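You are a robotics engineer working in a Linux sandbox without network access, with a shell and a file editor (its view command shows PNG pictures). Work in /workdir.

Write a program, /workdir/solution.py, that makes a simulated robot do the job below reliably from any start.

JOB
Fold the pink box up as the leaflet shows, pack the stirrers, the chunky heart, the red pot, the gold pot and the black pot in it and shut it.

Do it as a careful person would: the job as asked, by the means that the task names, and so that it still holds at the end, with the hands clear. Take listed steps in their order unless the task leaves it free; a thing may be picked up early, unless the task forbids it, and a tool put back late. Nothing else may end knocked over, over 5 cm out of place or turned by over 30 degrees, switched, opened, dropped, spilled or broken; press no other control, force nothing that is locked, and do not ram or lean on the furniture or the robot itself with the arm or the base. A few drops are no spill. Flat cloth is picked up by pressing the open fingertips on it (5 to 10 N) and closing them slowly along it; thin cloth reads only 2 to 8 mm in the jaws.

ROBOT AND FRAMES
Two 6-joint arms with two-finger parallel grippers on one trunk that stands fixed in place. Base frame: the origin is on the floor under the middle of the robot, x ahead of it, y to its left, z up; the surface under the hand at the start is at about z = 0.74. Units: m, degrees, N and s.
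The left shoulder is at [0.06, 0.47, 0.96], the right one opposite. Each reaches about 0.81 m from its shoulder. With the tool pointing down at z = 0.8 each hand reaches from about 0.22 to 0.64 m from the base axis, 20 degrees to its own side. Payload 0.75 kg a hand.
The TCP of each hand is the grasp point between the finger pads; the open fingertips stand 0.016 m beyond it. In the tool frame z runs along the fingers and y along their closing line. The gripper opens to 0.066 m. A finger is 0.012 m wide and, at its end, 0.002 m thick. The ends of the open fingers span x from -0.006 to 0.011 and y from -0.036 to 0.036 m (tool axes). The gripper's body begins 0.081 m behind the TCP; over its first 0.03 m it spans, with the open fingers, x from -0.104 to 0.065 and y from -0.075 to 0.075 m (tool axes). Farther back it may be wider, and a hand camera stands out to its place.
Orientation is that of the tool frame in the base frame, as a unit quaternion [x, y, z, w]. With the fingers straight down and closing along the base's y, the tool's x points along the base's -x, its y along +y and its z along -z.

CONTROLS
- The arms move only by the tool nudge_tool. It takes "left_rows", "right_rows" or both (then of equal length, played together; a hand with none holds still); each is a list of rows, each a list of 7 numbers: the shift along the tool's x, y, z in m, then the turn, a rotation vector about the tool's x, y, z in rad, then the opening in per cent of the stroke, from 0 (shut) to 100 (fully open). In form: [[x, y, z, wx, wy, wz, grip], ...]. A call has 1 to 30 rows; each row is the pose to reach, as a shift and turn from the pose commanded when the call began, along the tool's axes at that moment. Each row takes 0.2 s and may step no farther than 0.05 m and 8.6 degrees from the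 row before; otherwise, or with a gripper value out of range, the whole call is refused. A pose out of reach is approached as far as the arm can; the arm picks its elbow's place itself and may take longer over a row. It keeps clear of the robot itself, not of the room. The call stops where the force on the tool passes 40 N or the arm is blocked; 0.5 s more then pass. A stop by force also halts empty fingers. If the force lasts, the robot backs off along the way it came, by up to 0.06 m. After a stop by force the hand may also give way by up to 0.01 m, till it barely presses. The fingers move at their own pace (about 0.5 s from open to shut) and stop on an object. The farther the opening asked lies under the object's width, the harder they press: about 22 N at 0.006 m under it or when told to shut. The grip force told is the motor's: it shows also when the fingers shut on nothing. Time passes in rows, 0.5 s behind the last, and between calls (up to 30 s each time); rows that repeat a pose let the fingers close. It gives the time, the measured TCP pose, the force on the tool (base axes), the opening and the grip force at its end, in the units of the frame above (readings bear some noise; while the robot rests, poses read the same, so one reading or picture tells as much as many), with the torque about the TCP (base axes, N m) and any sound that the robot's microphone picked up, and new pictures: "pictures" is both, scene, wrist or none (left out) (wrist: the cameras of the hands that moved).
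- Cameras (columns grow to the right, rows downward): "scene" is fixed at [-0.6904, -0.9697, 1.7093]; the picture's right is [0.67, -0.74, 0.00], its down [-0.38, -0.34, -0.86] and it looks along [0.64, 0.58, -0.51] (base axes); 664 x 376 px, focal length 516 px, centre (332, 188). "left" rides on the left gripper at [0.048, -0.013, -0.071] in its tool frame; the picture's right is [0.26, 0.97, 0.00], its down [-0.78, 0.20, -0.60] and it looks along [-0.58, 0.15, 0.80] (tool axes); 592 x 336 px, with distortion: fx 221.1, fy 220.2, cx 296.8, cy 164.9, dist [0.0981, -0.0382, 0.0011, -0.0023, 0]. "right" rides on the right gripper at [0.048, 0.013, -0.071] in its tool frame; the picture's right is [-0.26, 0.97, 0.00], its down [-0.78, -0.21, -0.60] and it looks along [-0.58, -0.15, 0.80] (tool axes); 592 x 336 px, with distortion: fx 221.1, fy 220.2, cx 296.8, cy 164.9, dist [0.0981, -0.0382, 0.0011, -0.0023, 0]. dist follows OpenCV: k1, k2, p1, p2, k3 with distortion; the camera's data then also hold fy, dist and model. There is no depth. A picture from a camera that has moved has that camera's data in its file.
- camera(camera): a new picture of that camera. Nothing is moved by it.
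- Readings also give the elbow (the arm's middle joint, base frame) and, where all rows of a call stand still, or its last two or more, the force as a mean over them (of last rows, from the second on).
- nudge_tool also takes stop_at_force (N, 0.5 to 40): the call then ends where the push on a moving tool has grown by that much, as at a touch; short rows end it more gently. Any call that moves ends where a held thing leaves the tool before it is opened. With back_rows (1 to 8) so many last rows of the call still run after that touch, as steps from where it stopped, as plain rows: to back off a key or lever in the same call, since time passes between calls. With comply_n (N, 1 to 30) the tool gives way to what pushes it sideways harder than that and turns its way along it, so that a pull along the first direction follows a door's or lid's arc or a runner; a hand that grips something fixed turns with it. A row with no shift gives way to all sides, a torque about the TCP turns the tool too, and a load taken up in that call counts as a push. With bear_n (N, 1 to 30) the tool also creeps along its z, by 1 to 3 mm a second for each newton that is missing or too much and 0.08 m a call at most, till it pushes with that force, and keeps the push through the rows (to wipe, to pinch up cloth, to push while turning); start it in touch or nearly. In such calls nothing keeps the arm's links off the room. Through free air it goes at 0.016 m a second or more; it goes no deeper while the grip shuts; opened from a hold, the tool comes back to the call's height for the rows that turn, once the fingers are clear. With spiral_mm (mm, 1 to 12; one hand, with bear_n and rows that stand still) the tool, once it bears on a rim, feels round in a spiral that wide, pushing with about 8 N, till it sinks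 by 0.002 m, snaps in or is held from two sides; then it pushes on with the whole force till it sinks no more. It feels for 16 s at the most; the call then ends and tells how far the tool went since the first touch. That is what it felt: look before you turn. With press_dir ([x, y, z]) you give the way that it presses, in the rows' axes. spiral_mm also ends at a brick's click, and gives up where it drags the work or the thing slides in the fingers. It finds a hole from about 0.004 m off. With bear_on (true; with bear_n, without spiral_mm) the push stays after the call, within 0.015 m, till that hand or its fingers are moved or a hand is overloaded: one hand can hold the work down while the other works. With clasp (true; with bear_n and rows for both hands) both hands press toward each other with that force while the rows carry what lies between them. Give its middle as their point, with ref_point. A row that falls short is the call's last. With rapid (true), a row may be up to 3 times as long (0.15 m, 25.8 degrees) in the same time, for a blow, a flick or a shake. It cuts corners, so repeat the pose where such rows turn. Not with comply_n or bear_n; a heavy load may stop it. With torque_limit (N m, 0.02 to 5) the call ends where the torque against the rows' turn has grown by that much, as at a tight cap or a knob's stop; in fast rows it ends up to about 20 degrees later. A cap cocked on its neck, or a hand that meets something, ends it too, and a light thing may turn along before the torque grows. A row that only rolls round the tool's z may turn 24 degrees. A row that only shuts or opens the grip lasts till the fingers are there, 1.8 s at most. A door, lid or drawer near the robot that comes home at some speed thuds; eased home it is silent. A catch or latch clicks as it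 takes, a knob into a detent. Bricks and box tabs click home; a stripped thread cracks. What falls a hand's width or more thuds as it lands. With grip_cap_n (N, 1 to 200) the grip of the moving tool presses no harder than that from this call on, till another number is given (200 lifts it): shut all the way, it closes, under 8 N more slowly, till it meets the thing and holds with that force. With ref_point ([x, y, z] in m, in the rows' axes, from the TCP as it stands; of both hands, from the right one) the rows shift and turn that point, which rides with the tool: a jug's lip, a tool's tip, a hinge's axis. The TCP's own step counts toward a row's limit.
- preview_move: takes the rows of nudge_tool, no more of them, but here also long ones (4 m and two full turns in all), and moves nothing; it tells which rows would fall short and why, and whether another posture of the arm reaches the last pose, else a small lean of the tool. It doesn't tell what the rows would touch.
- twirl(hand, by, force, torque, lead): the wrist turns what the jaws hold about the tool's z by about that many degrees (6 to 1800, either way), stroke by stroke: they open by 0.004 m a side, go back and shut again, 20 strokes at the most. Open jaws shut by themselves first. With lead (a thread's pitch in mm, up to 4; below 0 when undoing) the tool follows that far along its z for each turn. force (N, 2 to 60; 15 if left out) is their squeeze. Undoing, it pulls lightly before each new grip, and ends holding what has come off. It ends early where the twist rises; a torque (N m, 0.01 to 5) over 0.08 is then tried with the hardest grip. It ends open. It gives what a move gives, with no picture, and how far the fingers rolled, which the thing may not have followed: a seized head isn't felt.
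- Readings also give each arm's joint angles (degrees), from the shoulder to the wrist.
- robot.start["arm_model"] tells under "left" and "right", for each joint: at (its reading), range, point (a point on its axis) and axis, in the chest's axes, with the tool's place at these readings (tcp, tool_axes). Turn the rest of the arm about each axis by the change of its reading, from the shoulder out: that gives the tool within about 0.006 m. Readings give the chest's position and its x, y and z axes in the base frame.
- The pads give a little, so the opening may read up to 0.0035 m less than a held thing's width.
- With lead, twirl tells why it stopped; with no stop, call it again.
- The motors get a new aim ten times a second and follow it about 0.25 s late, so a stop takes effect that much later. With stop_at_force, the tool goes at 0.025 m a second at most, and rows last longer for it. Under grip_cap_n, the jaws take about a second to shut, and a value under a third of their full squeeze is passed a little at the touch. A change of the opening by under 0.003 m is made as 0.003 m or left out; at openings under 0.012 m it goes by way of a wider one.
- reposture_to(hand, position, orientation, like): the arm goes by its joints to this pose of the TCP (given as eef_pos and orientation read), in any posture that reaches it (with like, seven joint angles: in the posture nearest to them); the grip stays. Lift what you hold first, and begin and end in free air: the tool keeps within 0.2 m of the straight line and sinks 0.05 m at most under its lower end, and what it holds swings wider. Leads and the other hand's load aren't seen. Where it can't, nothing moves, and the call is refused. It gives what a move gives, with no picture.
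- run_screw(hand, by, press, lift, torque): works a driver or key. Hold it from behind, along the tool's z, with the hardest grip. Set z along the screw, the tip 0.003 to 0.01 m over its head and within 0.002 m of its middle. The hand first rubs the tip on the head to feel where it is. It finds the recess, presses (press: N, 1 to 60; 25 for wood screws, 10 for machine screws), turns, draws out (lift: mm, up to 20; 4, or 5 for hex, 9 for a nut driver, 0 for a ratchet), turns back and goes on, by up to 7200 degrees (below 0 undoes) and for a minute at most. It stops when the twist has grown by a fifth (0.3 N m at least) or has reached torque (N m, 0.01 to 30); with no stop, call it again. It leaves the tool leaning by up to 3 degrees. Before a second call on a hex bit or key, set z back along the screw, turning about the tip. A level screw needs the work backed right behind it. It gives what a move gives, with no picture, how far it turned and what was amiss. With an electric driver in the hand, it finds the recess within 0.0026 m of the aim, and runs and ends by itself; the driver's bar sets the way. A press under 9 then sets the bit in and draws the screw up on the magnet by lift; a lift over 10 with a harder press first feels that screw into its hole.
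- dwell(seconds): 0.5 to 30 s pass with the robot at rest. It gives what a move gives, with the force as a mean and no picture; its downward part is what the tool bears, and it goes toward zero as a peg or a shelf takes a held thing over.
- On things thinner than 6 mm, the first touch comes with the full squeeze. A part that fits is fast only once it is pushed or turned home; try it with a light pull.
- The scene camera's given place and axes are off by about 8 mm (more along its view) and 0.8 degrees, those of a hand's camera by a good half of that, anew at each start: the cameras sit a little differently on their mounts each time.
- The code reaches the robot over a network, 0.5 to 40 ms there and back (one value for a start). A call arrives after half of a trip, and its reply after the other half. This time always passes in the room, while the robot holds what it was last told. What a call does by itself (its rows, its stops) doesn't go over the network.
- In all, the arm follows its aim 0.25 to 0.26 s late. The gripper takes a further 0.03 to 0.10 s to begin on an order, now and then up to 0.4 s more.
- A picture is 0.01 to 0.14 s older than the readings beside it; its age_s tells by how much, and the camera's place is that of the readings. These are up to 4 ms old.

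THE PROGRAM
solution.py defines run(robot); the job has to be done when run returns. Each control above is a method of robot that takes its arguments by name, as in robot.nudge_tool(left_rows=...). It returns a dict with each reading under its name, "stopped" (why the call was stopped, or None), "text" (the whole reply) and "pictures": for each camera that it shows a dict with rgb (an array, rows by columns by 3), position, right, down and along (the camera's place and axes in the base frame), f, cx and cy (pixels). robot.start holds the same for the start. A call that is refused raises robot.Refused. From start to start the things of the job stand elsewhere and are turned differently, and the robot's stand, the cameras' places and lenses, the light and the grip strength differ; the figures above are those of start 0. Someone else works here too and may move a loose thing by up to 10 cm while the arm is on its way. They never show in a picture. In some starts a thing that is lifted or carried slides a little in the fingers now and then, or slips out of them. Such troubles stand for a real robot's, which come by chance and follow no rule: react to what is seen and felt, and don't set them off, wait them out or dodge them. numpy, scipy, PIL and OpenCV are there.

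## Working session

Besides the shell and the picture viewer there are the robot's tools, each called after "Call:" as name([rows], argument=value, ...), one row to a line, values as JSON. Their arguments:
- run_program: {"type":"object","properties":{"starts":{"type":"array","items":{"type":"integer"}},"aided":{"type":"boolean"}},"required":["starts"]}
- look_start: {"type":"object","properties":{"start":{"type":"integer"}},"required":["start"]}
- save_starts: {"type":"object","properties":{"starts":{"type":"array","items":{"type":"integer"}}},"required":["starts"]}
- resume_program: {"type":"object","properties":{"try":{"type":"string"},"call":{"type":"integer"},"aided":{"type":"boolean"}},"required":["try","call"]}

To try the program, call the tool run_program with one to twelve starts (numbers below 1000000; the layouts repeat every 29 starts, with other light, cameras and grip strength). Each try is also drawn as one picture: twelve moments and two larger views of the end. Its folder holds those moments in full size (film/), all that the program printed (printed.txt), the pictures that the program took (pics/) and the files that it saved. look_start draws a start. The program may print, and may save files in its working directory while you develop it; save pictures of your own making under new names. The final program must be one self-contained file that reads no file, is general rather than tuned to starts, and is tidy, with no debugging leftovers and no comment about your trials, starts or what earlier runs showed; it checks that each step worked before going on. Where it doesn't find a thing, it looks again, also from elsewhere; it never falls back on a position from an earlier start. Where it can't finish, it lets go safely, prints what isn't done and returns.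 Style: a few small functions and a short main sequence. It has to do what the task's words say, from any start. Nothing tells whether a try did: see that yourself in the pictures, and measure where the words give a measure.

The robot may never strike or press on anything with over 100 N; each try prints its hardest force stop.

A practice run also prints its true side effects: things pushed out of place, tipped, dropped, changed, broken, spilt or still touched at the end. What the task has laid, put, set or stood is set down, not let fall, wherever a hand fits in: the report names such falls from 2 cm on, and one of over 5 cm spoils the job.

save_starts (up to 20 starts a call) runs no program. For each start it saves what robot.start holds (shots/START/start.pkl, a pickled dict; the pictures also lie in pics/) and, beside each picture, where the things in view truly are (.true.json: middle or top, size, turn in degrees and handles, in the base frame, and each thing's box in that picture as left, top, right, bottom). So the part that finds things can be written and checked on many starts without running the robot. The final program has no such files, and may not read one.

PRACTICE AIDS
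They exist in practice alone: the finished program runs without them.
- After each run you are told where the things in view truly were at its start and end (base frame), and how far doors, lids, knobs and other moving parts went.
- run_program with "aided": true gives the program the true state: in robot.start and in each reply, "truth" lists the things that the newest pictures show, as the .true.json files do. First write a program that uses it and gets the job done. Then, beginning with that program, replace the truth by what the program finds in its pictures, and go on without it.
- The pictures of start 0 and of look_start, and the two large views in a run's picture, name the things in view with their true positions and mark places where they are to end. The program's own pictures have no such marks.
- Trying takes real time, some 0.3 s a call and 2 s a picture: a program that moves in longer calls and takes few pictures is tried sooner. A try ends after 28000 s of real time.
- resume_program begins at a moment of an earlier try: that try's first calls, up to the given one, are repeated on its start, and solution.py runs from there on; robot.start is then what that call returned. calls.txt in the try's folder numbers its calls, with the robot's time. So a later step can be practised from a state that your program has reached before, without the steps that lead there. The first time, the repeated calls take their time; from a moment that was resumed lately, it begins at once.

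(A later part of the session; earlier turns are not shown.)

```bash
cd /workdir && cp tmp/final_133.py solution.py && cat v3/4_pack.py
```

```text
# ------------------------------------------------------------------------------------------------ the things to pack

def arc(x, y, radius, start, end):
    return [(x + radius * np.cos(a), y + radius * np.sin(a)) for a in np.radians(np.arange(start, end + 1, 15))]


class Thing:
    """A thing's look, its grips and its berth in the box, given in mm and degrees.

    It shows its colours, the last one in its middle, between the heights of `band`, and looks the same after a turn
    by `period`. A grip is (x, y, azimuth, roll). The berth is a spot with the hand's lean and azimuth there."""

    def __init__(self, name, colours, outline, band, period, width, grips, berth):
        self.name, self.colours, self.period = name, colours, period
        self.outline, self.band, self.width = np.array(outline) / 1000, np.array(band) / 1000, width / 1000
        self.grips = [(np.array([x, y]) / 1000, *np.radians([azimuth, roll])) for x, y, azimuth, roll in grips]
        self.spot, (self.lean, self.facing) = np.array(berth[:2]) / 1000, berth[2:]
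        rim = np.vstack([np.linspace(a, b, int(np.linalg.norm(b - a) / 0.005) + 1, endpoint=False)
                         for a, b in zip(self.outline, np.roll(self.outline, -1, 0))])
        self.cloud = np.vstack([np.c_[rim * size, np.full(len(rim), self.band[1] * level)]
                                for size, level in ((1, 0.6), (1, 1), (0.5, 1))])

    def stencil(self, yaw, cell):
        """Weights that give 1 on a map of its footprint and 0 on an even one."""
        half = int((np.linalg.norm(self.outline, axis=1).max() + 0.007) / cell)
        inside = np.zeros((2 * half + 1,) * 2, np.uint8)
        corners = self.outline @ rz(yaw)[:2, :2].T / cell + half
        cv2.fillPoly(inside, [np.round(corners * 16).astype(np.int32)], 1, shift=4)
        ring = (ndimage.distance_transform_edt(inside == 0) * cell < 0.0061) & (inside == 0)
        return (inside / inside.sum() - ring / ring.sum()).astype(np.float32) / 2


def pot(colour, berth):
    grips = [(0, 0, azimuth, 0) for azimuth in range(0, 360, 15)]
    return Thing(f"{colour} pot", [colour], arc(0, 0, 17.3, 0, 345), (20, 31), 0, 35, grips, berth)


THINGS = [Thing("stirrers", ["wood", "teal"], mirrored([(56.5, -10), (56.5, 10)]), (0, 17), 180, 20,
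                [(0, 0, azimuth, roll) for azimuth in (0, 180) for roll in (0, -12, 12, -24, 24)], (52, 4, 23, 75)),
          Thing("chunky heart", ["wood"], [(0, -24.7), *arc(11.2, 8.8, 15.8, -45, 120), *arc(-11.2, 8.8, 15.8, 45, 225)],
                (0, 18), 360, 47, [(s * 5.6, 3.2, azimuth - s * 45, 0) for s in (1, -1) for azimuth in (0, 180)],
                (-48, 33, 34, 121)),
          pot("red", (14, 50, 24, 120)), pot("gold", (-42, -42, 13, 90)), pot("black", (4, -3, 21, 130))]


def coloured(view, colours, vivid):
    """+1 where the picture has one of the colours, at least so vivid, -1 elsewhere and 0 where the fingers hide it."""
    r, g, b = np.moveaxis(cv2.GaussianBlur(view.rgb, (0, 0), 0.7), 2, 0)
    value = np.maximum(r, np.maximum(g, b)) + 5
    warm, yellow, burnt = (r - g) / value, (g - b) / value, view.burnt > 0.5
    palest = np.interp(g, [245, 253], [0.14, 0.07])
    masks = {"red": warm > 0.55 * vivid,
             "gold": (yellow > 0.38 * vivid) & (burnt | (warm > 0.15 * vivid)),
             "black": (value * vivid < 0.55 * np.median(value[view.free > 0])) & (np.abs(warm) < 0.25),
             "wood": (yellow > palest * vivid) & (yellow < 0.45) & (burnt | (warm > 0)) & (warm < 0.33),
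             "teal": warm < -0.35}
    return view.free * (2 * np.any([masks[colour] for colour in colours], 0).astype(np.float32) - 1)


def locate(view, thing, near, span, vivid=1.0):
    """How well, up to 1, and where within `span` of a guess the thing's footprint suits the picture best."""
    whole, middle = coloured(view, thing.colours, vivid), coloured(view, thing.colours[-1:], vivid)
    camera, fine_turns = view.camera(), range(-8, 9, 2) if thing.period else [0]
    for cell, reach, turns in ((0.002, span, range(0, thing.period + 1, 10)), (0.0007, 0.005, fine_turns)):
        count = int((reach + 0.066) / cell)
        ys, xs = cell * np.mgrid[-count:count + 1, -count:count + 1]
        layers = [apply(near, np.stack([xs, ys, np.full_like(xs, z)], -1)) for z in thing.band]
        footprint = np.minimum(*[sample(whole, view.pixels(camera, pts)) * view.shows(camera, pts) for pts in layers])
        weight = (0.8 + 0.2 * sample(middle, view.pixels(camera, layers[1]))) * (np.maximum(abs(xs), abs(ys)) <= reach)
        options = []
        for yaw in np.radians(turns):
            scores = weight * cv2.filter2D(footprint, -1, thing.stencil(yaw, cell), borderType=cv2.BORDER_CONSTANT)
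            options.append((scores.max(), slid(near, [xs.flat[scores.argmax()], ys.flat[scores.argmax()], yaw])))
        score, near = best(options)
    return score, near


# ----------------------------------------------------------------------------------------------------------- packing

CARRY = 0.07
STAND_EDGE = np.array([0.17, 0.833])
# spots that together give the left hand's camera a view of all that it reaches of the table
LOOKOUTS = [(0.38, 0.17), (0.53, 0.2), (0.37, 0.33), (0.33, 0.04), (0.5, 0.06),
            (0.52, 0.38), (0.27, 0.2), (0.38, -0.08), (0.62, 0.25), (0.3, 0.45)]


def seek(rig, thing, places):
    """Looks for a thing where it was last and then all over the table, noting the place of every thing that is seen.

    Gives its likeliest place and whether it was seen clearly, as it is where it lies flat."""
    arm, likeliest = rig.left, (0.4, None)
    lookouts = [(x, y, 0) for x, y in LOOKOUTS]
    if thing in places:
        x, y = places.pop(thing)[:2, 3]
        lookouts[:0] = (x, y, 0), (x, y, -50)
    for x, y, turn in lookouts:
        way = [x, y, TABLE] - SHOULDER[arm.hand]
        rig.swing(arm, viewpoint(arm, [x, y, TABLE], np.degrees(np.arctan2(way[1], way[0])) + turn, 8, 0, 0.3), gap=STROKE)
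        view = rig.look(arm)
        seen = {other: locate(view, other, flat(x, y, 0), 0.18) for other in THINGS}
        places.update({other: place for other, (score, place) in seen.items() if score > 0.66})
        noted(rig, view, thing, seen)  # DEV
        if thing in places:
            return places[thing], True
        likeliest = best([likeliest, seen[thing]])
    if likeliest[1] is None:
        raise Trouble(f"the {thing.name} cannot be found")
    return places.setdefault(thing, likeliest[1]), False


def hand_cloud(gap):
    """Points on the fingers' edges, on their rail and under the camera, in the tool's frame."""
    root = [(-0.023, 0, -0.05), (0.023, 0, -0.05), (0.023, 0.029, -0.05), (-0.023, 0.029, -0.05)]
    finger = np.linspace(FINGER[:4], root, 15).reshape(-1, 3) + Y * gap / 2
    rail = np.mgrid[-0.02:0.021:0.02, -0.075:0.076:0.015, -0.081:-0.08].reshape(3, -1).T
    camera = np.mgrid[0.035:0.066:0.01, -0.035:0.011:0.009, -0.072:-0.07].reshape(3, -1).T
    return np.vstack([finger, finger * [1, -1, 1], rail, camera])


def gets_to(arm, T, gap):
    """Whether the arm reaches a pose with ease and with the hand clear of the robot's stand."""
    if not arm.at_ease(T):
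        return False
    pts = apply(fk(arm.hand, arm.motors(T)), hand_cloud(gap))
    return np.hypot(*np.maximum(pts[:, ::2] - STAND_EDGE, 0).T).min() > 0.016


def grasp_at(thing, lean, spot, azimuth, roll=0.0):
    """The hand on a thing that stands on a spot, with the camera on the side of the wrist."""
    way, height = rz(azimuth)[:, 0], thing.band[1]
    middle, pointing = pose(rotmat(roll * way), [*spot, height / 2 + 0.008 * abs(roll)]), slant(way, lean)
    return hand_at(middle, pointing * (0.3 * height - 0.001), pointing, np.cross(Z, way))


def room(obstacles, poses, cloud):
    """The clearance of a cloud of points at each pose, as far as it matters."""
    return obstacles.query([apply(T, cloud) for T in poses], distance_upper_bound=0.01)[0].min(1).clip(0, 0.009)


def grip_options(arm, obstacles, thing, place, lean):
    """The grips in the thing's frame that the arm gets to, rated by their clearance, the wrist's ease and their roll."""
    options, gap = [], thing.width + 0.022
    for grip in (grasp_at(thing, lean, *grip) for grip in thing.grips):
        take = place @ grip
        if gets_to(arm, take, gap) and arm.reaches(raised(take, CARRY)):
            q = arm.motors(take)
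            ease = min(q[4], 0.6) - 0.1 * abs(q[3]) - 0.1 * abs(q[5])
            options.append((room(obstacles, [take], hand_cloud(gap))[0] + 0.005 * ease - 0.04 * abs(take[2, 1]), grip))
    return options


def put_options(arm, obstacles, box, thing, grip, lean):
    """The hand's poses in the box that the arm reaches, rated by their clearance and their nearness to the berth."""
    spots, options = thing.spot + 0.008 * np.mgrid[-14:15, -9:10].reshape(2, -1).T, []
    spots = spots[(np.abs(spots) < [0.075, 0.066]).all(1)]
    cloud = np.vstack([hand_cloud(thing.width + 0.006), apply(inv(grip), thing.cloud)])
    for turn in (0, -20, 20):
        puts = [raised(grasp_at(thing, lean, spot, np.radians(thing.facing + turn)), CARD) for spot in spots]
        scores = room(obstacles, [box.place @ put for put in puts], cloud[apply(puts[0], cloud)[:, 2] > 0.012])
        scores -= 0.15 * np.linalg.norm(spots - thing.spot, axis=1) + 5e-5 * abs(turn)
        chosen = next((i for i in np.argsort(-scores) if arm.at_ease(box.place @ puts[i])), None)
        if chosen is not None:
            options.append((scores[chosen], puts[chosen]))
    return options


def plan(arm, box, thing, places):
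    """The grip in the thing's frame and the hand's pose in the box that best keep clear of the walls and the others."""
    others = [apply(place, other.cloud) for other, place in places.items() if other is not thing]
    obstacles, options = cKDTree(np.vstack([apply(box.place, surface(box.angles, 0.004)), *others])), []
    for lean in range(10 + (thing.lean - 10) % 7, 42, 7):
        grips = grip_options(arm, obstacles, thing, places[thing], lean)
        if grips:
            merit, grip = best(grips)
            options += [(score + 0.5 * merit - 1e-4 * abs(lean - thing.lean), grip, put)
                        for score, put in put_options(arm, obstacles, box, thing, grip, lean)]
    if not options:
        raise Trouble(f"the {thing.name} cannot be reached")
    return best(options)[1:]


def look_again(rig, thing, place, trusted):
    """A thing's exact place, or None if it has been moved. A trusted place holds where the thing is not made out."""
    view = rig.look(rig.left)
    score, now = best([locate(view, thing, place, 0.03, vivid) for vivid in (1, 0.65)])
    noted(rig, view, thing, {thing: (score, now)})  # DEV
    if score < 0.45:
        return place if trusted else None
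    distance, turn = apart(now, place)
    return now if distance < 0.018 and turn < 0.3 else None


def pick(rig, thing, place, grip, trusted):
    """Takes a thing up after a close look and another from just above it; tells whether it is in the fingers."""
    arm = rig.left
    close = arm.within_reach(place @ grip @ pose(p=-0.09 * Z))
    rig.swing(arm, close if gets_to(arm, close, STROKE) else raised(close, 0.035), gap=STROKE)
    place = look_again(rig, thing, place, trusted)
    if place is None or not arm.reaches(place @ grip):
        return False
    take = place @ grip
    rig.swing(arm, raised(take, 0.035), gap=thing.width + 0.022)
    if look_again(rig, thing, place, trusted) is not None:
        rig.go(arm, take, speed=0.01)
        rig.go(arm, take, take, gap=0, grip_cap_n=200)
        tru(rig, f"   gripped {arm.gap}")  # DEV
        if abs(arm.gap - thing.width) < 0.007:
            return rig.go(arm, raised(take, CARRY), speed=0.015)
        rig.go(arm, take, gap=thing.width + 0.022)
    rig.go(arm, raised(take, CARRY))
    return False


def put_in(rig, thing, grip, put):
    """Carries what the left hand holds just over the walls and sets it down; gives up where it slips out."""
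    arm, underside = rig.left, apply(inv(grip), np.c_[thing.outline, np.zeros(len(thing.outline))])
    way = [raised(T, TABLE + CARRY - apply(T, underside)[:, 2].min()) for T in arm.way_to(raised(put, CARRY))]
    if rig.go(arm, *way, speed=0.018) and rig.go(arm, raised(put, 0.015), speed=0.012):
        rig.go(arm, put, put, speed=0.005)
    tru(rig, f"   put {arm.gap} {arm.force}")  # DEV
    rig.go(arm, arm.aim, gap=arm.gap + 0.008)
    rig.go(arm, arm.within_reach(raised(arm.aim, 0.09)), speed=0.015)


def is_packed(box, thing, place, slack):
    """Whether all of a thing lies inside the walls and out of the way of the lid's flap and wings."""
    rim = apply(inv(box.place) @ place, thing.cloud)[:, :2]
    log("   rim", rim.min(0), rim.max(0)) if np.abs(rim).max() < 0.13 else 0  # DEV
    return bool(np.all((rim + slack > [-0.09, -0.071]) & (rim - slack < [0.09, 0.086])))


def pack_one(rig, box, thing, places):
    """Puts a thing in the box, again and again till it is seen to lie well there."""
    for attempt in range(8):
        frame = box.look(rig.left, FRONT_VIEW)
        place, clearly = seek(rig, thing, places)
        if (clearly or attempt > 3) and is_packed(box, thing, place, 0.002 * (attempt - 1)):
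            return
        grip, put = plan(rig.left, box, thing, places)
        if pick(rig, thing, place, grip, trusted=attempt > 1):
            put_in(rig, thing, grip, frame @ put)
            places[thing] = laid_flat(rig.left.aim @ inv(grip))
    raise Trouble(f"the {thing.name} cannot be put in the box")


def pack_things(rig, box):
    places = {}
    for thing in THINGS:
        if thing not in places:
            seek(rig, thing, places)
    for thing in THINGS:
        pack_one(rig, box, thing, places)
    rig.park(rig.left)
```

```bash
cd /workdir && cat v3/1_arms.py
```

```text
"""Folds the pink box, packs five things in it and shuts it.

Both arms are first calibrated on the flat blank. From then on a model of the box is fitted to the hand cameras'
pictures before and after each step, and a step that has not worked is done again.

The box's frame lies on the table under the middle of its base, with X toward its right side and Y toward its lid.
"""
from contextlib import suppress

import cv2
import numpy as np
from scipy import ndimage
from scipy.spatial import cKDTree
from scipy.spatial.transform import Rotation

TABLE = 0.74
X, Y, Z = np.eye(3)


class Trouble(Exception):
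    """A step cannot be carried out."""


# ---------------------------------------------------------------------------------------------------------- geometry

def unit(v):
    return np.asarray(v, float) / np.linalg.norm(v)


def rotmat(v):
    return cv2.Rodrigues(np.asarray(v, float))[0]


def rotvec(R):
    return Rotation.from_matrix(R).as_rotvec()


def rx(angle):
    return rotmat(angle * X)


def ry(angle):
    return rotmat(angle * Y)


def rz(angle):
    return rotmat(angle * Z)


def pose(R=np.eye(3), p=(0, 0, 0)):
    T = np.eye(4)
    T[:3, :3], T[:3, 3] = R, p
    return T


def inv(T):
    return pose(T[:3, :3].T, -T[:3, :3].T @ T[:3, 3])


def apply(T, pts):
    return np.asarray(pts, float) @ T[:3, :3].T + T[:3, 3]


def twist(x):
    return pose(rotmat(x[:3]), x[3:6])


def shifted(T, shift):
    return pose(T[:3, :3], T[:3, 3] + shift)


def raised(T, height):
    return shifted(T, height * Z)


def flat(x, y, yaw):
    """A place on the table."""
    return pose(rz(yaw), [x, y, TABLE])


def laid_flat(T):
    return flat(T[0, 3], T[1, 3], np.arctan2(T[1, 0], T[0, 0]))


def slid(T, x):
    """The place after a shift and a turn in its own plane."""
    return T @ pose(rz(x[2]), [x[0], x[1], 0])


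def blend(A, B, t):
    return pose(A[:3, :3] @ rotmat(t * rotvec(A[:3, :3].T @ B[:3, :3])), A[:3, 3] + t * (B[:3, 3] - A[:3, 3]))


def apart(A, B):
    """The distance and the angle between two poses."""
    return np.linalg.norm(A[:3, 3] - B[:3, 3]), np.linalg.norm(rotvec(A[:3, :3].T @ B[:3, :3]))


def subdivide(ways, step, turn):
    """Marks (leg, fraction) that cut lists of poses into steps of at most the given length and turn."""
    marks = []
    for i, legs in enumerate(zip(*[zip(way, way[1:]) for way in ways])):
        count = int(max(max(d / step, a / turn) for d, a in (apart(*leg) for leg in legs))) + 1
        marks += [(i, (k + 1) / count) for k in range(count)]
    return marks


def along_lines(lines, spacing):
    """Points spread over line segments, with the segments' directions."""
    pts, directions = [], []
    for a, b in lines:
        count = int(np.linalg.norm(b - a) / spacing) - 1
        pts += [a + (b - a) * (i + 1) / (count + 1) for i in range(count)]
        directions += [unit(b - a)] * count
    return np.array(pts), np.array(directions)


def solve(residuals, spread, scale, start, rounds=5):
    """Robust least squares with a normal prior of the given spread around zero."""
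    x = np.array(start, float)
    for _ in range(rounds):
        r = residuals(x)
        J = np.column_stack([(residuals(x + 1e-3 * step) - r) * 1e3 for step in np.diag(spread)])
        z = x / spread
        for _ in range(6):
            w = 0.25 / (scale**2 + (r + J @ (z - x / spread))**2)
            z = np.linalg.solve(J.T @ (w[:, None] * J) + np.eye(len(x)), J.T @ (w * (J @ (x / spread) - r)))
        settled, x = np.abs(z - x / spread).max() < 0.02, z * spread
        if settled:
            break
    return x


# -------------------------------------------------------------------------------------------------------- kinematics

SIGN = {"left": -1.0, "right": 1.0}
SHOULDER = {hand: np.array([0.06, -0.47 * sign, 0.96]) for hand, sign in SIGN.items()}
UPPER, UPPER_LEAN, FORE, HAND = np.hypot(0.0594, 0.3), np.arctan2(0.0594, 0.3), 0.3, 0.2
TOOL_AXES = np.array([[0, 0, 1.0], [0, 1, 0], [-1, 0, 0]])
LIMITS = np.radians([[-175, 175], [-104, 70], [2, 178], [-168, 168], [-105, 126], [-168, 168]])
COMPLIANCE = np.array([0.007, 0.0038, 0.0044, 0.025, 0.027, 0.05])
FRICTION = np.radians([0.27, 0.53, 0.46, 0.15, 0.15, 0.3])
STROKE = 0.066
TIP = np.array([0.004, 0.0, 0.016])


def fk(hand, q):
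    s = SIGN[hand]
    R = rz(s * q[0])
    elbow = SHOULDER[hand] + R @ ry(q[1] + UPPER_LEAN)[:, 2] * UPPER
    R = R @ ry(q[1] + q[2] - np.pi / 2)
    wrist = elbow + R[:, 0] * FORE
    R = R @ rx(s * q[3]) @ ry(q[4]) @ rx(s * q[5])
    return pose(R @ TOOL_AXES, wrist + R[:, 0] * HAND)


def ik(hand, T):
    """The joint angles for a pose of the tool, or None where it is too far away."""
    s, wrist = SIGN[hand], T[:3, 3] - HAND * T[:3, 2] - SHOULDER[hand]
    d = np.linalg.norm(wrist)
    if d > UPPER + FORE - 1e-4:
        return None
    yaw, line = np.arctan2(wrist[1], wrist[0]), np.arctan2(np.hypot(wrist[0], wrist[1]), wrist[2])
    upper = line - np.arccos((UPPER**2 + d * d - FORE**2) / (2 * UPPER * d)) - UPPER_LEAN
    fore = line + np.arccos((FORE**2 + d * d - UPPER**2) / (2 * FORE * d))
    M = (rz(yaw) @ ry(fore - np.pi / 2)).T @ T[:3, :3] @ TOOL_AXES.T
    roll, pitch, spin = np.arctan2(M[1, 0], -M[2, 0]), np.arccos(np.clip(M[0, 0], -1, 1)), np.arctan2(M[0, 1], M[0, 2])
    return np.array([s * yaw, upper, fore - upper, s * roll, pitch, s * spin])


def levers(q):
    """How far the upper arm, the forearm and the hand stand out from the vertical."""
    fore = np.sin(q[1] + q[2])
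    return np.sin(q[1] + UPPER_LEAN), fore, fore * np.cos(q[4]) + np.cos(q[1] + q[2]) * np.sin(q[4]) * np.cos(q[3])


def droop(q):
    """How far the soft joints hang below their command."""
    upper, fore, hand = levers(q)
    wrist = fore * np.cos(q[3]) * np.cos(q[4]) + np.cos(q[1] + q[2]) * np.sin(q[4])
    return np.radians([0, 0.78 * upper + 0.62 * fore + 0.18 * hand, 0.69 * fore,
                       -0.7 * fore * np.sin(q[4]) * np.sin(q[3]), 0.33 * wrist, 0])


def give(hand, q, force):
    """How far the command has to lead the joints for the fingertips to push with a force."""
    if not force.any():
        return 0.0
    tip = apply(fk(hand, q), TIP)
    return COMPLIANCE * [(apply(fk(hand, q + 1e-6 * e), TIP) - tip) @ force * 1e6 for e in np.eye(6)]


def true_joints(q, error):
    """Where the joints truly stand at a reading, given their offsets and the sag of the links."""
    upper, fore, hand = levers(q)
    return q + error[:6] + [0, error[6] * (0.5 * upper + 0.5 * fore - 0.8), error[7] * (fore - 0.9), 0, error[8] * hand, 0]


def camera_pose(pic):
    u, _, vt = np.linalg.svd(np.column_stack([pic["right"], pic["down"], pic["along"]]))
    return pose(u @ vt, pic["position"])


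# -------------------------------------------------------------------------------------------------------- hand poses

def down(yaw, pitch=0.0, roll=0.0):
    """The hand pointing down and facing the azimuth `yaw`; `pitch` tilts its fingers that way."""
    return rz(np.radians(yaw)) @ ry(-np.radians(pitch)) @ rx(np.radians(roll)) @ np.diag([-1.0, 1, -1])


def slant(toward, degrees):
    """Down, leaning so that the tip goes toward a level direction."""
    a = np.radians(degrees)
    return np.sin(a) * unit([toward[0], toward[1], 0]) - np.cos(a) * Z


def hand_at(frame, tip, pointing, closing, offset=0.0):
    """The tool's pose that puts a fingertip, `offset` along the closing line from the middle, on a point of a frame."""
    z = unit(pointing)
    y = unit(closing - z * np.dot(closing, z))
    R = np.column_stack([np.cross(y, z), y, z])
    return frame @ pose(R, np.asarray(tip, float) - R @ (TIP + offset * Y))


PARK = {"left": pose(down(-45), [0.3, 0.27, 0.98]), "right": pose(down(45), [0.3, -0.3, 1.0])}


# -------------------------------------------------------------------------------------------------------------- arms

class Arm:
    """One arm: its calibration, its last reading, the true pose that it aims at and the command that was sent for it.

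    `error` holds six joint offsets, three sags and the six errors of the camera's mount; `balance` its colour gains."""

    def __init__(self, hand, start):
        self.hand, self.error, self.balance = hand, np.zeros(15), np.ones(3)
        self.grip, self.push = STROKE, np.zeros(3)
        self.note(start)
        self.reset()
        self.mount = inv(self.read) @ camera_pose(start["pictures"][hand])

    def note(self, reply):
        turn = Rotation.from_quat(reply[f"{self.hand}_orientation"]).as_matrix()
        self.read = pose(turn, reply[f"{self.hand}_eef_pos"])
        self.q = np.radians(np.delete(reply[f"{self.hand}_joint angles"], 2))
        self.gap, self.squeeze = reply[f"{self.hand}_finger_gap"], reply[f"{self.hand}_gripper_force"]
        self.force = np.array(reply[f"{self.hand}_contact_force"])

    def reset(self):
        """Takes the last reading for the aim and for a guess at the command."""
        self.aim, self.aim_q, self.lead = self.tool(), self.q, np.zeros(6)
        self.command, self.in_step = self.read, False

    def correction(self, q, error):
        return fk(self.hand, true_joints(q, error)) @ inv(fk(self.hand, q))

    def tool(self):
        return self.correction(self.q, self.error) @ self.read

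    def tip(self, frame, offset=0.0):
        return apply(inv(frame) @ self.tool(), TIP + offset * Y)

    def motors(self, T):
        """The readings at which the tool truly has a pose, or None."""
        q = ik(self.hand, T)
        return q if q is None else 2 * q - self.error[:6] - true_joints(q - self.error[:6], self.error)

    def reaches(self, T, margin=0.04, elbow=0.3):
        q = self.motors(T)
        if q is None:
            return False
        return bool(np.all((q > LIMITS[:, 0] + margin) & (q < LIMITS[:, 1] - margin)) and q[2] > elbow and q[4] > 0.12)

    def at_ease(self, T):
        return self.reaches(T, elbow=0.52)

    def within_reach(self, T):
        """The pose, drawn back toward the shoulder till the arm reaches it with ease."""
        for _ in range(40):
            if self.at_ease(T):
                break
            T = shifted(T, 0.01 * unit((SHOULDER[self.hand] - T[:3, 3]) * [1, 1, 0]))
        return T

    def must_reach(self, path):
        if not all(self.reaches(T, 0.0) for T in path):
            raise Trouble(f"the {self.hand} arm does not reach {path[-1][:3, 3].round(3)}")

    def way_to(self, T):
        """Poses on the way to a pose, with the wrist rolling the way that its stop allows."""
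        self.must_reach([T])
        roll = SIGN[self.hand] * (self.motors(T)[5] - self.aim_q[5])
        return [blend(self.aim @ pose(rz(roll)), T, t) @ pose(rz(roll * (t - 1))) for t in np.linspace(0, 1, 9)[1:]]

    def commands(self, path, push):
        """The commands for a path of true poses, leading each joint by its friction and its load."""
        commands, before = [], self.push
        self.push = before if push is None else np.array(push, float)
        for i, T in enumerate(path):
            q = self.motors(T)
            self.lead = np.clip(self.lead + (q - self.aim_q) / np.radians(0.15), -1, 1)
            self.aim, self.aim_q = T, q
            force = before + (self.push - before) * (i + 1) / len(path)
            commands.append(fk(self.hand, q + self.lead * FRICTION - droop(q) + give(self.hand, q, force)))
        return commands

    def rows(self, plan):
        """The rows of one call for a list of (command, opening)."""
        steps = [(inv(self.command) @ T, np.clip(100 * gap / STROKE, 0, 100)) for T, gap in plan]
        self.command, self.grip = plan[-1]
        return [np.r_[step[:3, 3], rotvec(step[:3, :3]), opening].tolist() for step, opening in steps]


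class Rig:
    """The robot with both arms."""

    def __init__(self, robot):
        self.robot, self.clicks, self.stopped = robot, 0, ""
        self.left, self.right = self.arms = [Arm(hand, robot.start) for hand in SIGN]
        self.regain(self.arms)

    def call(self, name, **args):
        reply = getattr(self.robot, name)(**args)
        self.clicks += str(reply.get("heard")).count("click")
        for arm in self.arms:
            if f"{arm.hand}_eef_pos" in reply:
                arm.note(reply)
        return reply

    def look(self, arm):
        return View(self.call("camera", camera=arm.hand)["pictures"][arm.hand], arm)

    def hold(self, arm):
        """Commands the joints to stay where they are, which makes the command known; in a tight spot that is refused."""
        arm.reset()
        T = fk(arm.hand, arm.q - droop(arm.q))
        with suppress(self.robot.Refused):
            self.call("reposture_to", hand=arm.hand, position=T[:3, 3].tolist(),
                      orientation=Rotation.from_matrix(T[:3, :3]).as_quat().tolist(),
                      like=np.degrees(np.insert(arm.q, 2, 0)).tolist())
            arm.command, arm.in_step = T, True

    def regain(self, halted, others=()):
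        """Sets the commands anew after a stop. The halted hands cease to push, the others push again."""
        for arm in self.arms:
            if arm in halted or arm in others:
                self.hold(arm)
        for arm in halted:
            arm.push = np.zeros(3)
        for arm in others:
            if arm.push.any():
                self.press(arm, arm.push)

    def wait(self, seconds):
        stopped = self.call("dwell", seconds=seconds)["stopped"]
        if stopped:
            self.regain([arm for arm in self.arms if arm.hand in stopped], self.arms)

    def send(self, plans, **options):
        """Plays equally long lists of (command, opening), one for each arm; tells whether they ran to their end."""
        ways = {arm: [arm.command] + [T for T, _ in plan] for arm, plan in plans.items()}
        marks = subdivide(ways.values(), 0.048, 0.145)
        self.stopped = ""
        for first in range(0, len(marks), 30):
            rows = {f"{arm.hand}_rows": arm.rows([(blend(ways[arm][i], plan[i][0], t), plan[i][1])
                                                  for i, t in marks[first:first + 30]]) for arm, plan in plans.items()}
            reply = self.call("nudge_tool", **rows, **options)
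            if reply["stopped"] or "out of reach" in reply["text"]:
                self.regain(plans, self.arms if reply["stopped"] else ())
                self.stopped = reply["stopped"] or ""
                return False
        return True

    def move(self, paths, gaps=None, pushes=None, speed=0.03, **options):
        """Leads arms through equally long lists of true poses, at most `speed` metres a row.

        An arm's opening is one value or one for each pose; its push grows evenly to the given force."""
        ways = {arm: [arm.aim, *path] for arm, path in paths.items()}
        marks = subdivide(ways.values(), min(speed, 0.034), min(0.115, 8 * speed))
        paths, plans = {arm: [blend(way[i], way[i + 1], t) for i, t in marks] for arm, way in ways.items()}, {}
        for arm, path in paths.items():
            arm.must_reach(path)
        for arm, path in paths.items():
            gap = (gaps or {}).get(arm, arm.grip)
            openings = [arm.grip, *gap] if np.ndim(gap) else [gap] * len(ways[arm])
            openings = np.interp([i + t for i, t in marks], range(len(openings)), openings)
            plans[arm] = list(zip(arm.commands(path, (pushes or {}).get(arm)), openings))
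        return self.send(plans, **options)

    def go(self, arm, *poses, gap=None, push=None, **options):
        return self.move({arm: poses}, None if gap is None else {arm: gap}, {arm: push}, **options)

    def insist(self, arm, *poses, rows=1, **options):
        """Goes through poses, or stays at one for some rows, also if card that slides in the fingers ends the call."""
        for _ in range(5):
            self.go(arm, *poses * rows, **options)
            if "left the tool" not in self.stopped:
                return

    def swing(self, arm, T, **options):
        """Goes to a pose in free air; if the hand ends beside it, the command is set anew and it goes once more."""
        for _ in range(2):
            if not arm.in_step:
                self.hold(arm)
            self.go(arm, *arm.way_to(T), **options)
            SWINGS.append((self.robot.n, arm.hand, *apart(arm.tool(), T)))  # DEV
            if apart(arm.tool(), T)[0] < 0.006:
                return
            log("OFF", self.robot.n, arm.hand, (arm.tool() - T)[:3, 3])  # DEV
            arm.in_step = False

    def press(self, arm, force):
        self.go(arm, arm.aim, arm.aim, push=force)

    def park(self, arm):
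        """Takes a hand up and aside."""
        if apart(arm.aim, PARK[arm.hand])[0] > 0.05:
            if arm.aim[2, 3] < TABLE + 0.12:
                self.go(arm, arm.within_reach(raised(arm.aim, TABLE + 0.13 - arm.aim[2, 3])), push=0 * Z)
            self.swing(arm, PARK[arm.hand])
```

```bash
cd /workdir && cat v3/dev.py && cat tmp/bp1.py && ls runs/133_start551009 && ls runs/133_start551009/pics | tail -50 && tail -60 runs/134_start551009/log.txt | cut -c1-220
```

```text
import json,glob,sys,os,time,pickle
from PIL import Image
def load(names):
    for f in names.split(): exec(compile(open(f'/workdir/v3/{f}.py').read(),f,'exec'),globals())
load('1_arms 2_see 3_fold 4_pack 5_shut')
np.set_printoptions(precision=4,suppress=True,linewidth=200)
log=print
def shots(run): return pickle.load(open(glob.glob(f'/workdir/runs/{run}_start*/shots.pkl')[0],'rb'))
def angles_of(s): return {k:v['now'] for k,v in s['truth'].items() if 'now' in v}
log=print; tru=note=noted=lambda *a,**k:None
class FakeArm:
    def __init__(s,shot):
        tool,s.gap=shot['tools'][shot['hand']=='right']; s.mount=inv(tool)@shot['cam']; s.error=np.zeros(15); s.q=None; s.balance=shot.get("balance",np.ones(3))
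def view_of(s):
    v=View(s['pic'],None if s['hand']=='scene' else FakeArm(s)); v.camera=lambda: s['cam']; return v
def draw(v,T,angles,fit=None,k=1.5):
    Ts=frames(angles); o,p,al,ac=visible_edges(Ts,T[:3,3],1/v.pic['f']); P=placed(Ts[o],p); ok=v.shows(T,P)
    im=cv2.resize(v.pic['rgb'],None,fx=k,fy=k,interpolation=cv2.INTER_CUBIC)
    for a in v.pixels(T,P[ok]): cv2.circle(im,tuple(((a+.5)*k-.5).round().astype(int)),1,(0,0,255),-1)
    if fit:
        for a,c in zip(fit.match.found,fit.close): cv2.circle(im,tuple(((a+.5)*k-.5).round().astype(int)),1,(0,255,0) if c else (255,255,0),-1)
    return im[::-1,::-1] if v.arm else im
def save(ims,cols=2):
    h,w=max(i.shape[0] for i in ims),max(i.shape[1] for i in ims); M=np.zeros((h*((len(ims)+cols-1)//cols),w*min(cols,len(ims)),3),np.uint8)
    for i,im in enumerate(ims): M[h*(i//cols):h*(i//cols)+im.shape[0],w*(i%cols):w*(i%cols)+im.shape[1]]=im
    Image.fromarray(M).save('/workdir/tmp/m.png')
def truth(s):
    allt={}
    for c in ['scene','left','right']:
        for t in json.load(open(f'/workdir/shots/{s}/pics/000_{c}.true.json'))['things']: allt[t['name']]=t
    return allt
def truebox(s):
    t=truth(s); b=t['pink box']
    a=np.array(t['pink box right side']['centre'])-np.array(t['pink box left side']['centre']) if 'pink box left side' in t and 'pink box right side' in t else None
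    return flat(*b['centre'][:2],np.arctan2(a[1],a[0]) if a is not None else np.radians(b['yaw']))
def start(s): return pickle.load(open(f'/workdir/shots/{s}/start.pkl','rb'))
def planar(T): return np.array([T[0, 3], T[1, 3], np.arctan2(T[1, 0], T[0, 0]) % (2 * np.pi)])
def err(A,B): return ((planar(A)-planar(B))*[1e3,1e3,57.3]).round().astype(int)
def balls(hand,T,gap=0.0):
    b=[(0.004,s*(gap/2+0.002+0.2*d),0.016-d,0.005+0.22*d) for s in(-1,1) for d in np.arange(0,0.09,0.015)]
    b+=[(0,y,-0.1,0.022) for y in np.linspace(-0.055,0.055,6)]+[(x,y,-0.1,0.024) for x in(-0.04,-0.08) for y in (-0.012,0.012)]+[(0.05,0,-0.085,0.025)]
    b+=[(0,0,z,0.035) for z in(-0.13,-0.16,-0.2)]
    b=np.array(b); P=np.c_[apply(T,b[:,:3]),b[:,3]]
    q=ik(hand,T)
    if q is None: return None
    e=SHOULDER[hand]+rz(SIGN[hand]*q[0])@ry(q[1]+UPPER_LEAN)[:,2]*UPPER; w=T[:3,3]-HAND*T[:3,2]
    return np.r_[P,[[*(w+(e-w)*t),0.035] for t in np.linspace(0,1,10)]]
def clear(TL,TR,gl=0.0,gr=0.0):
    a,b=balls('left',TL,gl),balls('right',TR,gr)
    if a is None or b is None: return np.nan
    return round(1e3*(np.linalg.norm(a[:,None,:3]-b[None,:,:3],axis=2)-a[:,None,3]-b[None,:,3]).min())
def Q(hand,T):
    q=ik(hand,T); return None if q is None else np.degrees(q).round()
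def hist(run): return pickle.load(open(glob.glob(f'/workdir/runs/{run}_start*/hist.pkl')[0],'rb'))
def state(run,name):
    sys.modules['<run_path>']=sys.modules['__main__']
    return pickle.load(open(glob.glob(f'/workdir/runs/{run}_start*/state_{name}.pkl')[0],'rb'))
def trace(run,name,a,b,hand,names=(),off=0):
    n,rig,box,_=state(run,name); arm=rig.arms[hand=='right']
    for k,c,r in hist(run):
        if a<=k<=b and hand+'_orientation' in r:
            arm.note(r); t={x['name'].replace('pink box ',''):x for x in r.get('truth') or []}; B=t.get('pink box')
            print(k,c[:5],(arm.tip(box.place,off*arm.gap/2)*1e3).round(1),round(arm.gap*1e3,1),arm.squeeze,arm.force,B and (round(B['centre'][0]*1e3),round(B['centre'][1]*1e3),B['yaw'],B['tilt']),[round(t[x]['now']) for x in names if x in t])
def hist(run):
    run=str(run); return pickle.load(open(glob.glob(f'/workdir/runs/{run.replace("s","_start") if "s" in run else run+"_start*"}/hist.pkl')[0],'rb'))
def rdir(run): return glob.glob(f'/workdir/runs/{run.replace("s","_start") if "s" in run else run+"_start*"}')[0]
def shots(run): return pickle.load(open(rdir(run)+'/shots.pkl','rb'))
def state(run,name):
    sys.modules['<run_path>']=sys.modules['__main__']
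    return pickle.load(open(rdir(run)+f'/state_{name}.pkl','rb'))
exec(open('/workdir/v3/dev.py').read())
d='/workdir/runs/133_start551009/pics/'
fs=sorted(glob.glob(d+'*_left.png')); ims=[]
for f in fs:
    n=int(os.path.basename(f)[:3])
    if n<790: continue
    j=json.load(open(f[:-4]+'.json')); j['rgb']=np.array(Image.open(f).convert('RGB'))
    v=View(j); uv=v.pixels(v.camera(),np.array([[0.653,0.201,0.76]]))[0]
    ok=v.shows(v.camera(),np.array([[0.653,0.201,0.76]]))[0]
    if n<853:
        im=j['rgb'].copy(); cv2.circle(im,tuple(uv.astype(int)),26,(255,255,0),1); cv2.putText(im,str(n),(5,25),0,0.9,(255,255,0),2); ims.append(im); print(n,end=' ')
save([cv2.resize(i,None,fx=.6,fy=.6) for i in ims[:28]],4)
calls.txt
film
film.png
pics
printed.txt
solution.py
868_left.json
868_left.png
870_left.json
870_left.png
872_left.json
872_left.png
874_left.json
874_left.png
876_left.json
876_left.png
878_left.json
878_left.png
880_left.json
880_left.png
882_left.json
882_left.png
884_left.json
884_left.png
886_left.json
886_left.png
888_left.json
888_left.png
890_left.json
890_left.png
892_left.json
892_left.png
894_left.json
894_left.png
896_left.json
896_left.png
898_left.json
898_left.png
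900_left.json
900_left.png
903_left.json
903_left.png
905_left.json
905_left.png
907_left.json
907_left.png
909_left.json
909_left.png
911_left.json
911_left.png
913_left.json
913_left.png
915_left.json
915_left.png
917_left.json
917_left.png
[663] #68 stir 0.78 [479 204] (([ 2, -3]), 0)
[665] #69 stir 0.79 [481 205] (([ 4, -2]), 0)
[667] #70 stir 0.67 [481 205] (([ 4, -2]), 0)
[669]    gripped 0.0188  
[673]    put 0.0188 [-6.5 11.1  4.4]  
[677] #71l 0.81 [373 -68 180] [ 1 -3 -1] 
[679] #72 stir 0.70 [320 -68] (([ 1, -2]), 0)
   rim [ 0.029  -0.0568] [0.0766 0.0576]
[681] #73l 0.83 [372 -67 180] [ 0 -2 -1] 
[683] #74 chun 0.89 [333 122] (([2, 0]), 0)
[685] #75 chun 0.94 [332 122] (([1, 0]), 0)
[687] #76 chun 0.91 [332 122] (([1, 0]), 0)
[689]    gripped 0.0469  
[693]    put 0.0469 [-5.6  7.8  2.9]  
[697] #77l 0.82 [372 -67 180] [ 0 -2 -1] 
[699] #78 chun 0.90 [ 428 -100] (([ 3, -4]), 0)
   rim [-0.0794  0.0041] [-0.0284  0.0574]
[701] #79l 0.83 [373 -67 180] [ 1 -2 -1] 
[703] #80 red  0.90 [545 110] (([ 2, -4]), 0)
[705] #81 red  0.95 [545 109] (([ 2, -5]), 0)
[707] #82 red  0.96 [545 110] (([ 2, -4]), 0)
[709]    gripped 0.0332  
[713]    put 0.0332 [-8.9 17.5  6.4]  
[717] #83l 0.82 [372 -67 180] [ 0 -2 -1] 
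[719] #84 red  0.91 [ 358 -116] (([ 2, -3]), 0)
   rim [-0.0026  0.0313] [0.032  0.0659]
[721] #85l 0.84 [373 -67 181] [ 1 -2  0] 
[723] #86 gold 0.83 [347 324] (([ 2, -2]), 0)
[725] #87 gold 0.95 [347 323] (([ 2, -3]), 0)
[727] #88 gold 0.95 [347 324] (([ 2, -2]), 0)
[729]    gripped 0.0326  
[733]    put 0.0326 [-0.4  0.6  2.3]  
[737] #89l 0.82 [372 -67 180] [ 0 -2 -1] 
[739] #90 gold 0.78 [416 -28] (([ 3, -5]), 0)
   rim [-0.0614 -0.0556] [-0.0268 -0.021 ]
[741] #91l 0.81 [372 -67 180] [ 0 -2 -1] 
[743] #92 blac 0.72 [657 196] (([ 4, -5]), 0)
[745] #93 blac 0.83 [657 196] (([ 4, -5]), 0)
[747] #94 blac 0.77 [657 196] (([ 4, -5]), 0)
[749]    gripped 0.0334  
[753]    put 0.0334 [-2.1  6.1  4.8]  
[757] #95l 0.82 [372 -67 180] [ 0 -2 -1] 
[759] #96 blac 0.85 [366 -66] (([ 2, -4]), 0)
   rim [-0.011  -0.0182] [0.0236 0.0164]
== SNAP shut_lid 760
[762] #97r 0.84 [374 -68 180] [ 2 -3 -1] BW:33/33 L:-1/-1
[764] #98l 0.84 [372 -68 180] [ 0 -3 -1] 
[775] #99l 0.75 [373 -65 180] [ 1 -2 -1] LBE:83/90 BW:91/90 LF:61/60 L:61/62
flap tip -0.0953 0.1034
      stage 62 finger [-0.0022 -0.0683  0.1006] BW 86.9 L 67.8 LF 92.8 edge [-0.0579  0.122 ] tip [-0.0746  0.0817]
      stage 66 finger [-0.0031 -0.0653  0.0922] BW 85.1 L 72.2 LF 97.2 edge [-0.0593  0.1151] tip [-0.071   0.0731]
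      stage 70 finger [-0.0019 -0.065   0.0811] BW 85.5 L 74.2 LF 103.6 edge [-0.0622  0.1088] tip [-0.0673  0.0655]
      stage 75 finger [-0.0013 -0.0677  0.0677] BW 86.3 L 78.1 LF 103.5 edge [-0.067   0.0962] tip [-0.0686  0.0526]
      stage 81 finger [-0.0011 -0.0715  0.0584] BW 86.8 L 82.2 LF 97.9 edge [-0.0705  0.0835] tip [-0.0728  0.0399]
[787] #100l 0.77 [373 -65 180] [ 1 -1 -1] LBE:83/89 BW:88/87 LF:102/92 L:82/83
flap tip -0.0704 0.0371
[791]    lid pressed [-0.     -0.0665  0.0491] L=95 LF=85 
[797] #101l 0.80 [373 -65 180] [ 1 -2 -1] LBE:83/90 BW:89/88 LF:85/85 L:94/95
== SNAP end 799
real 627 cpu 74
```

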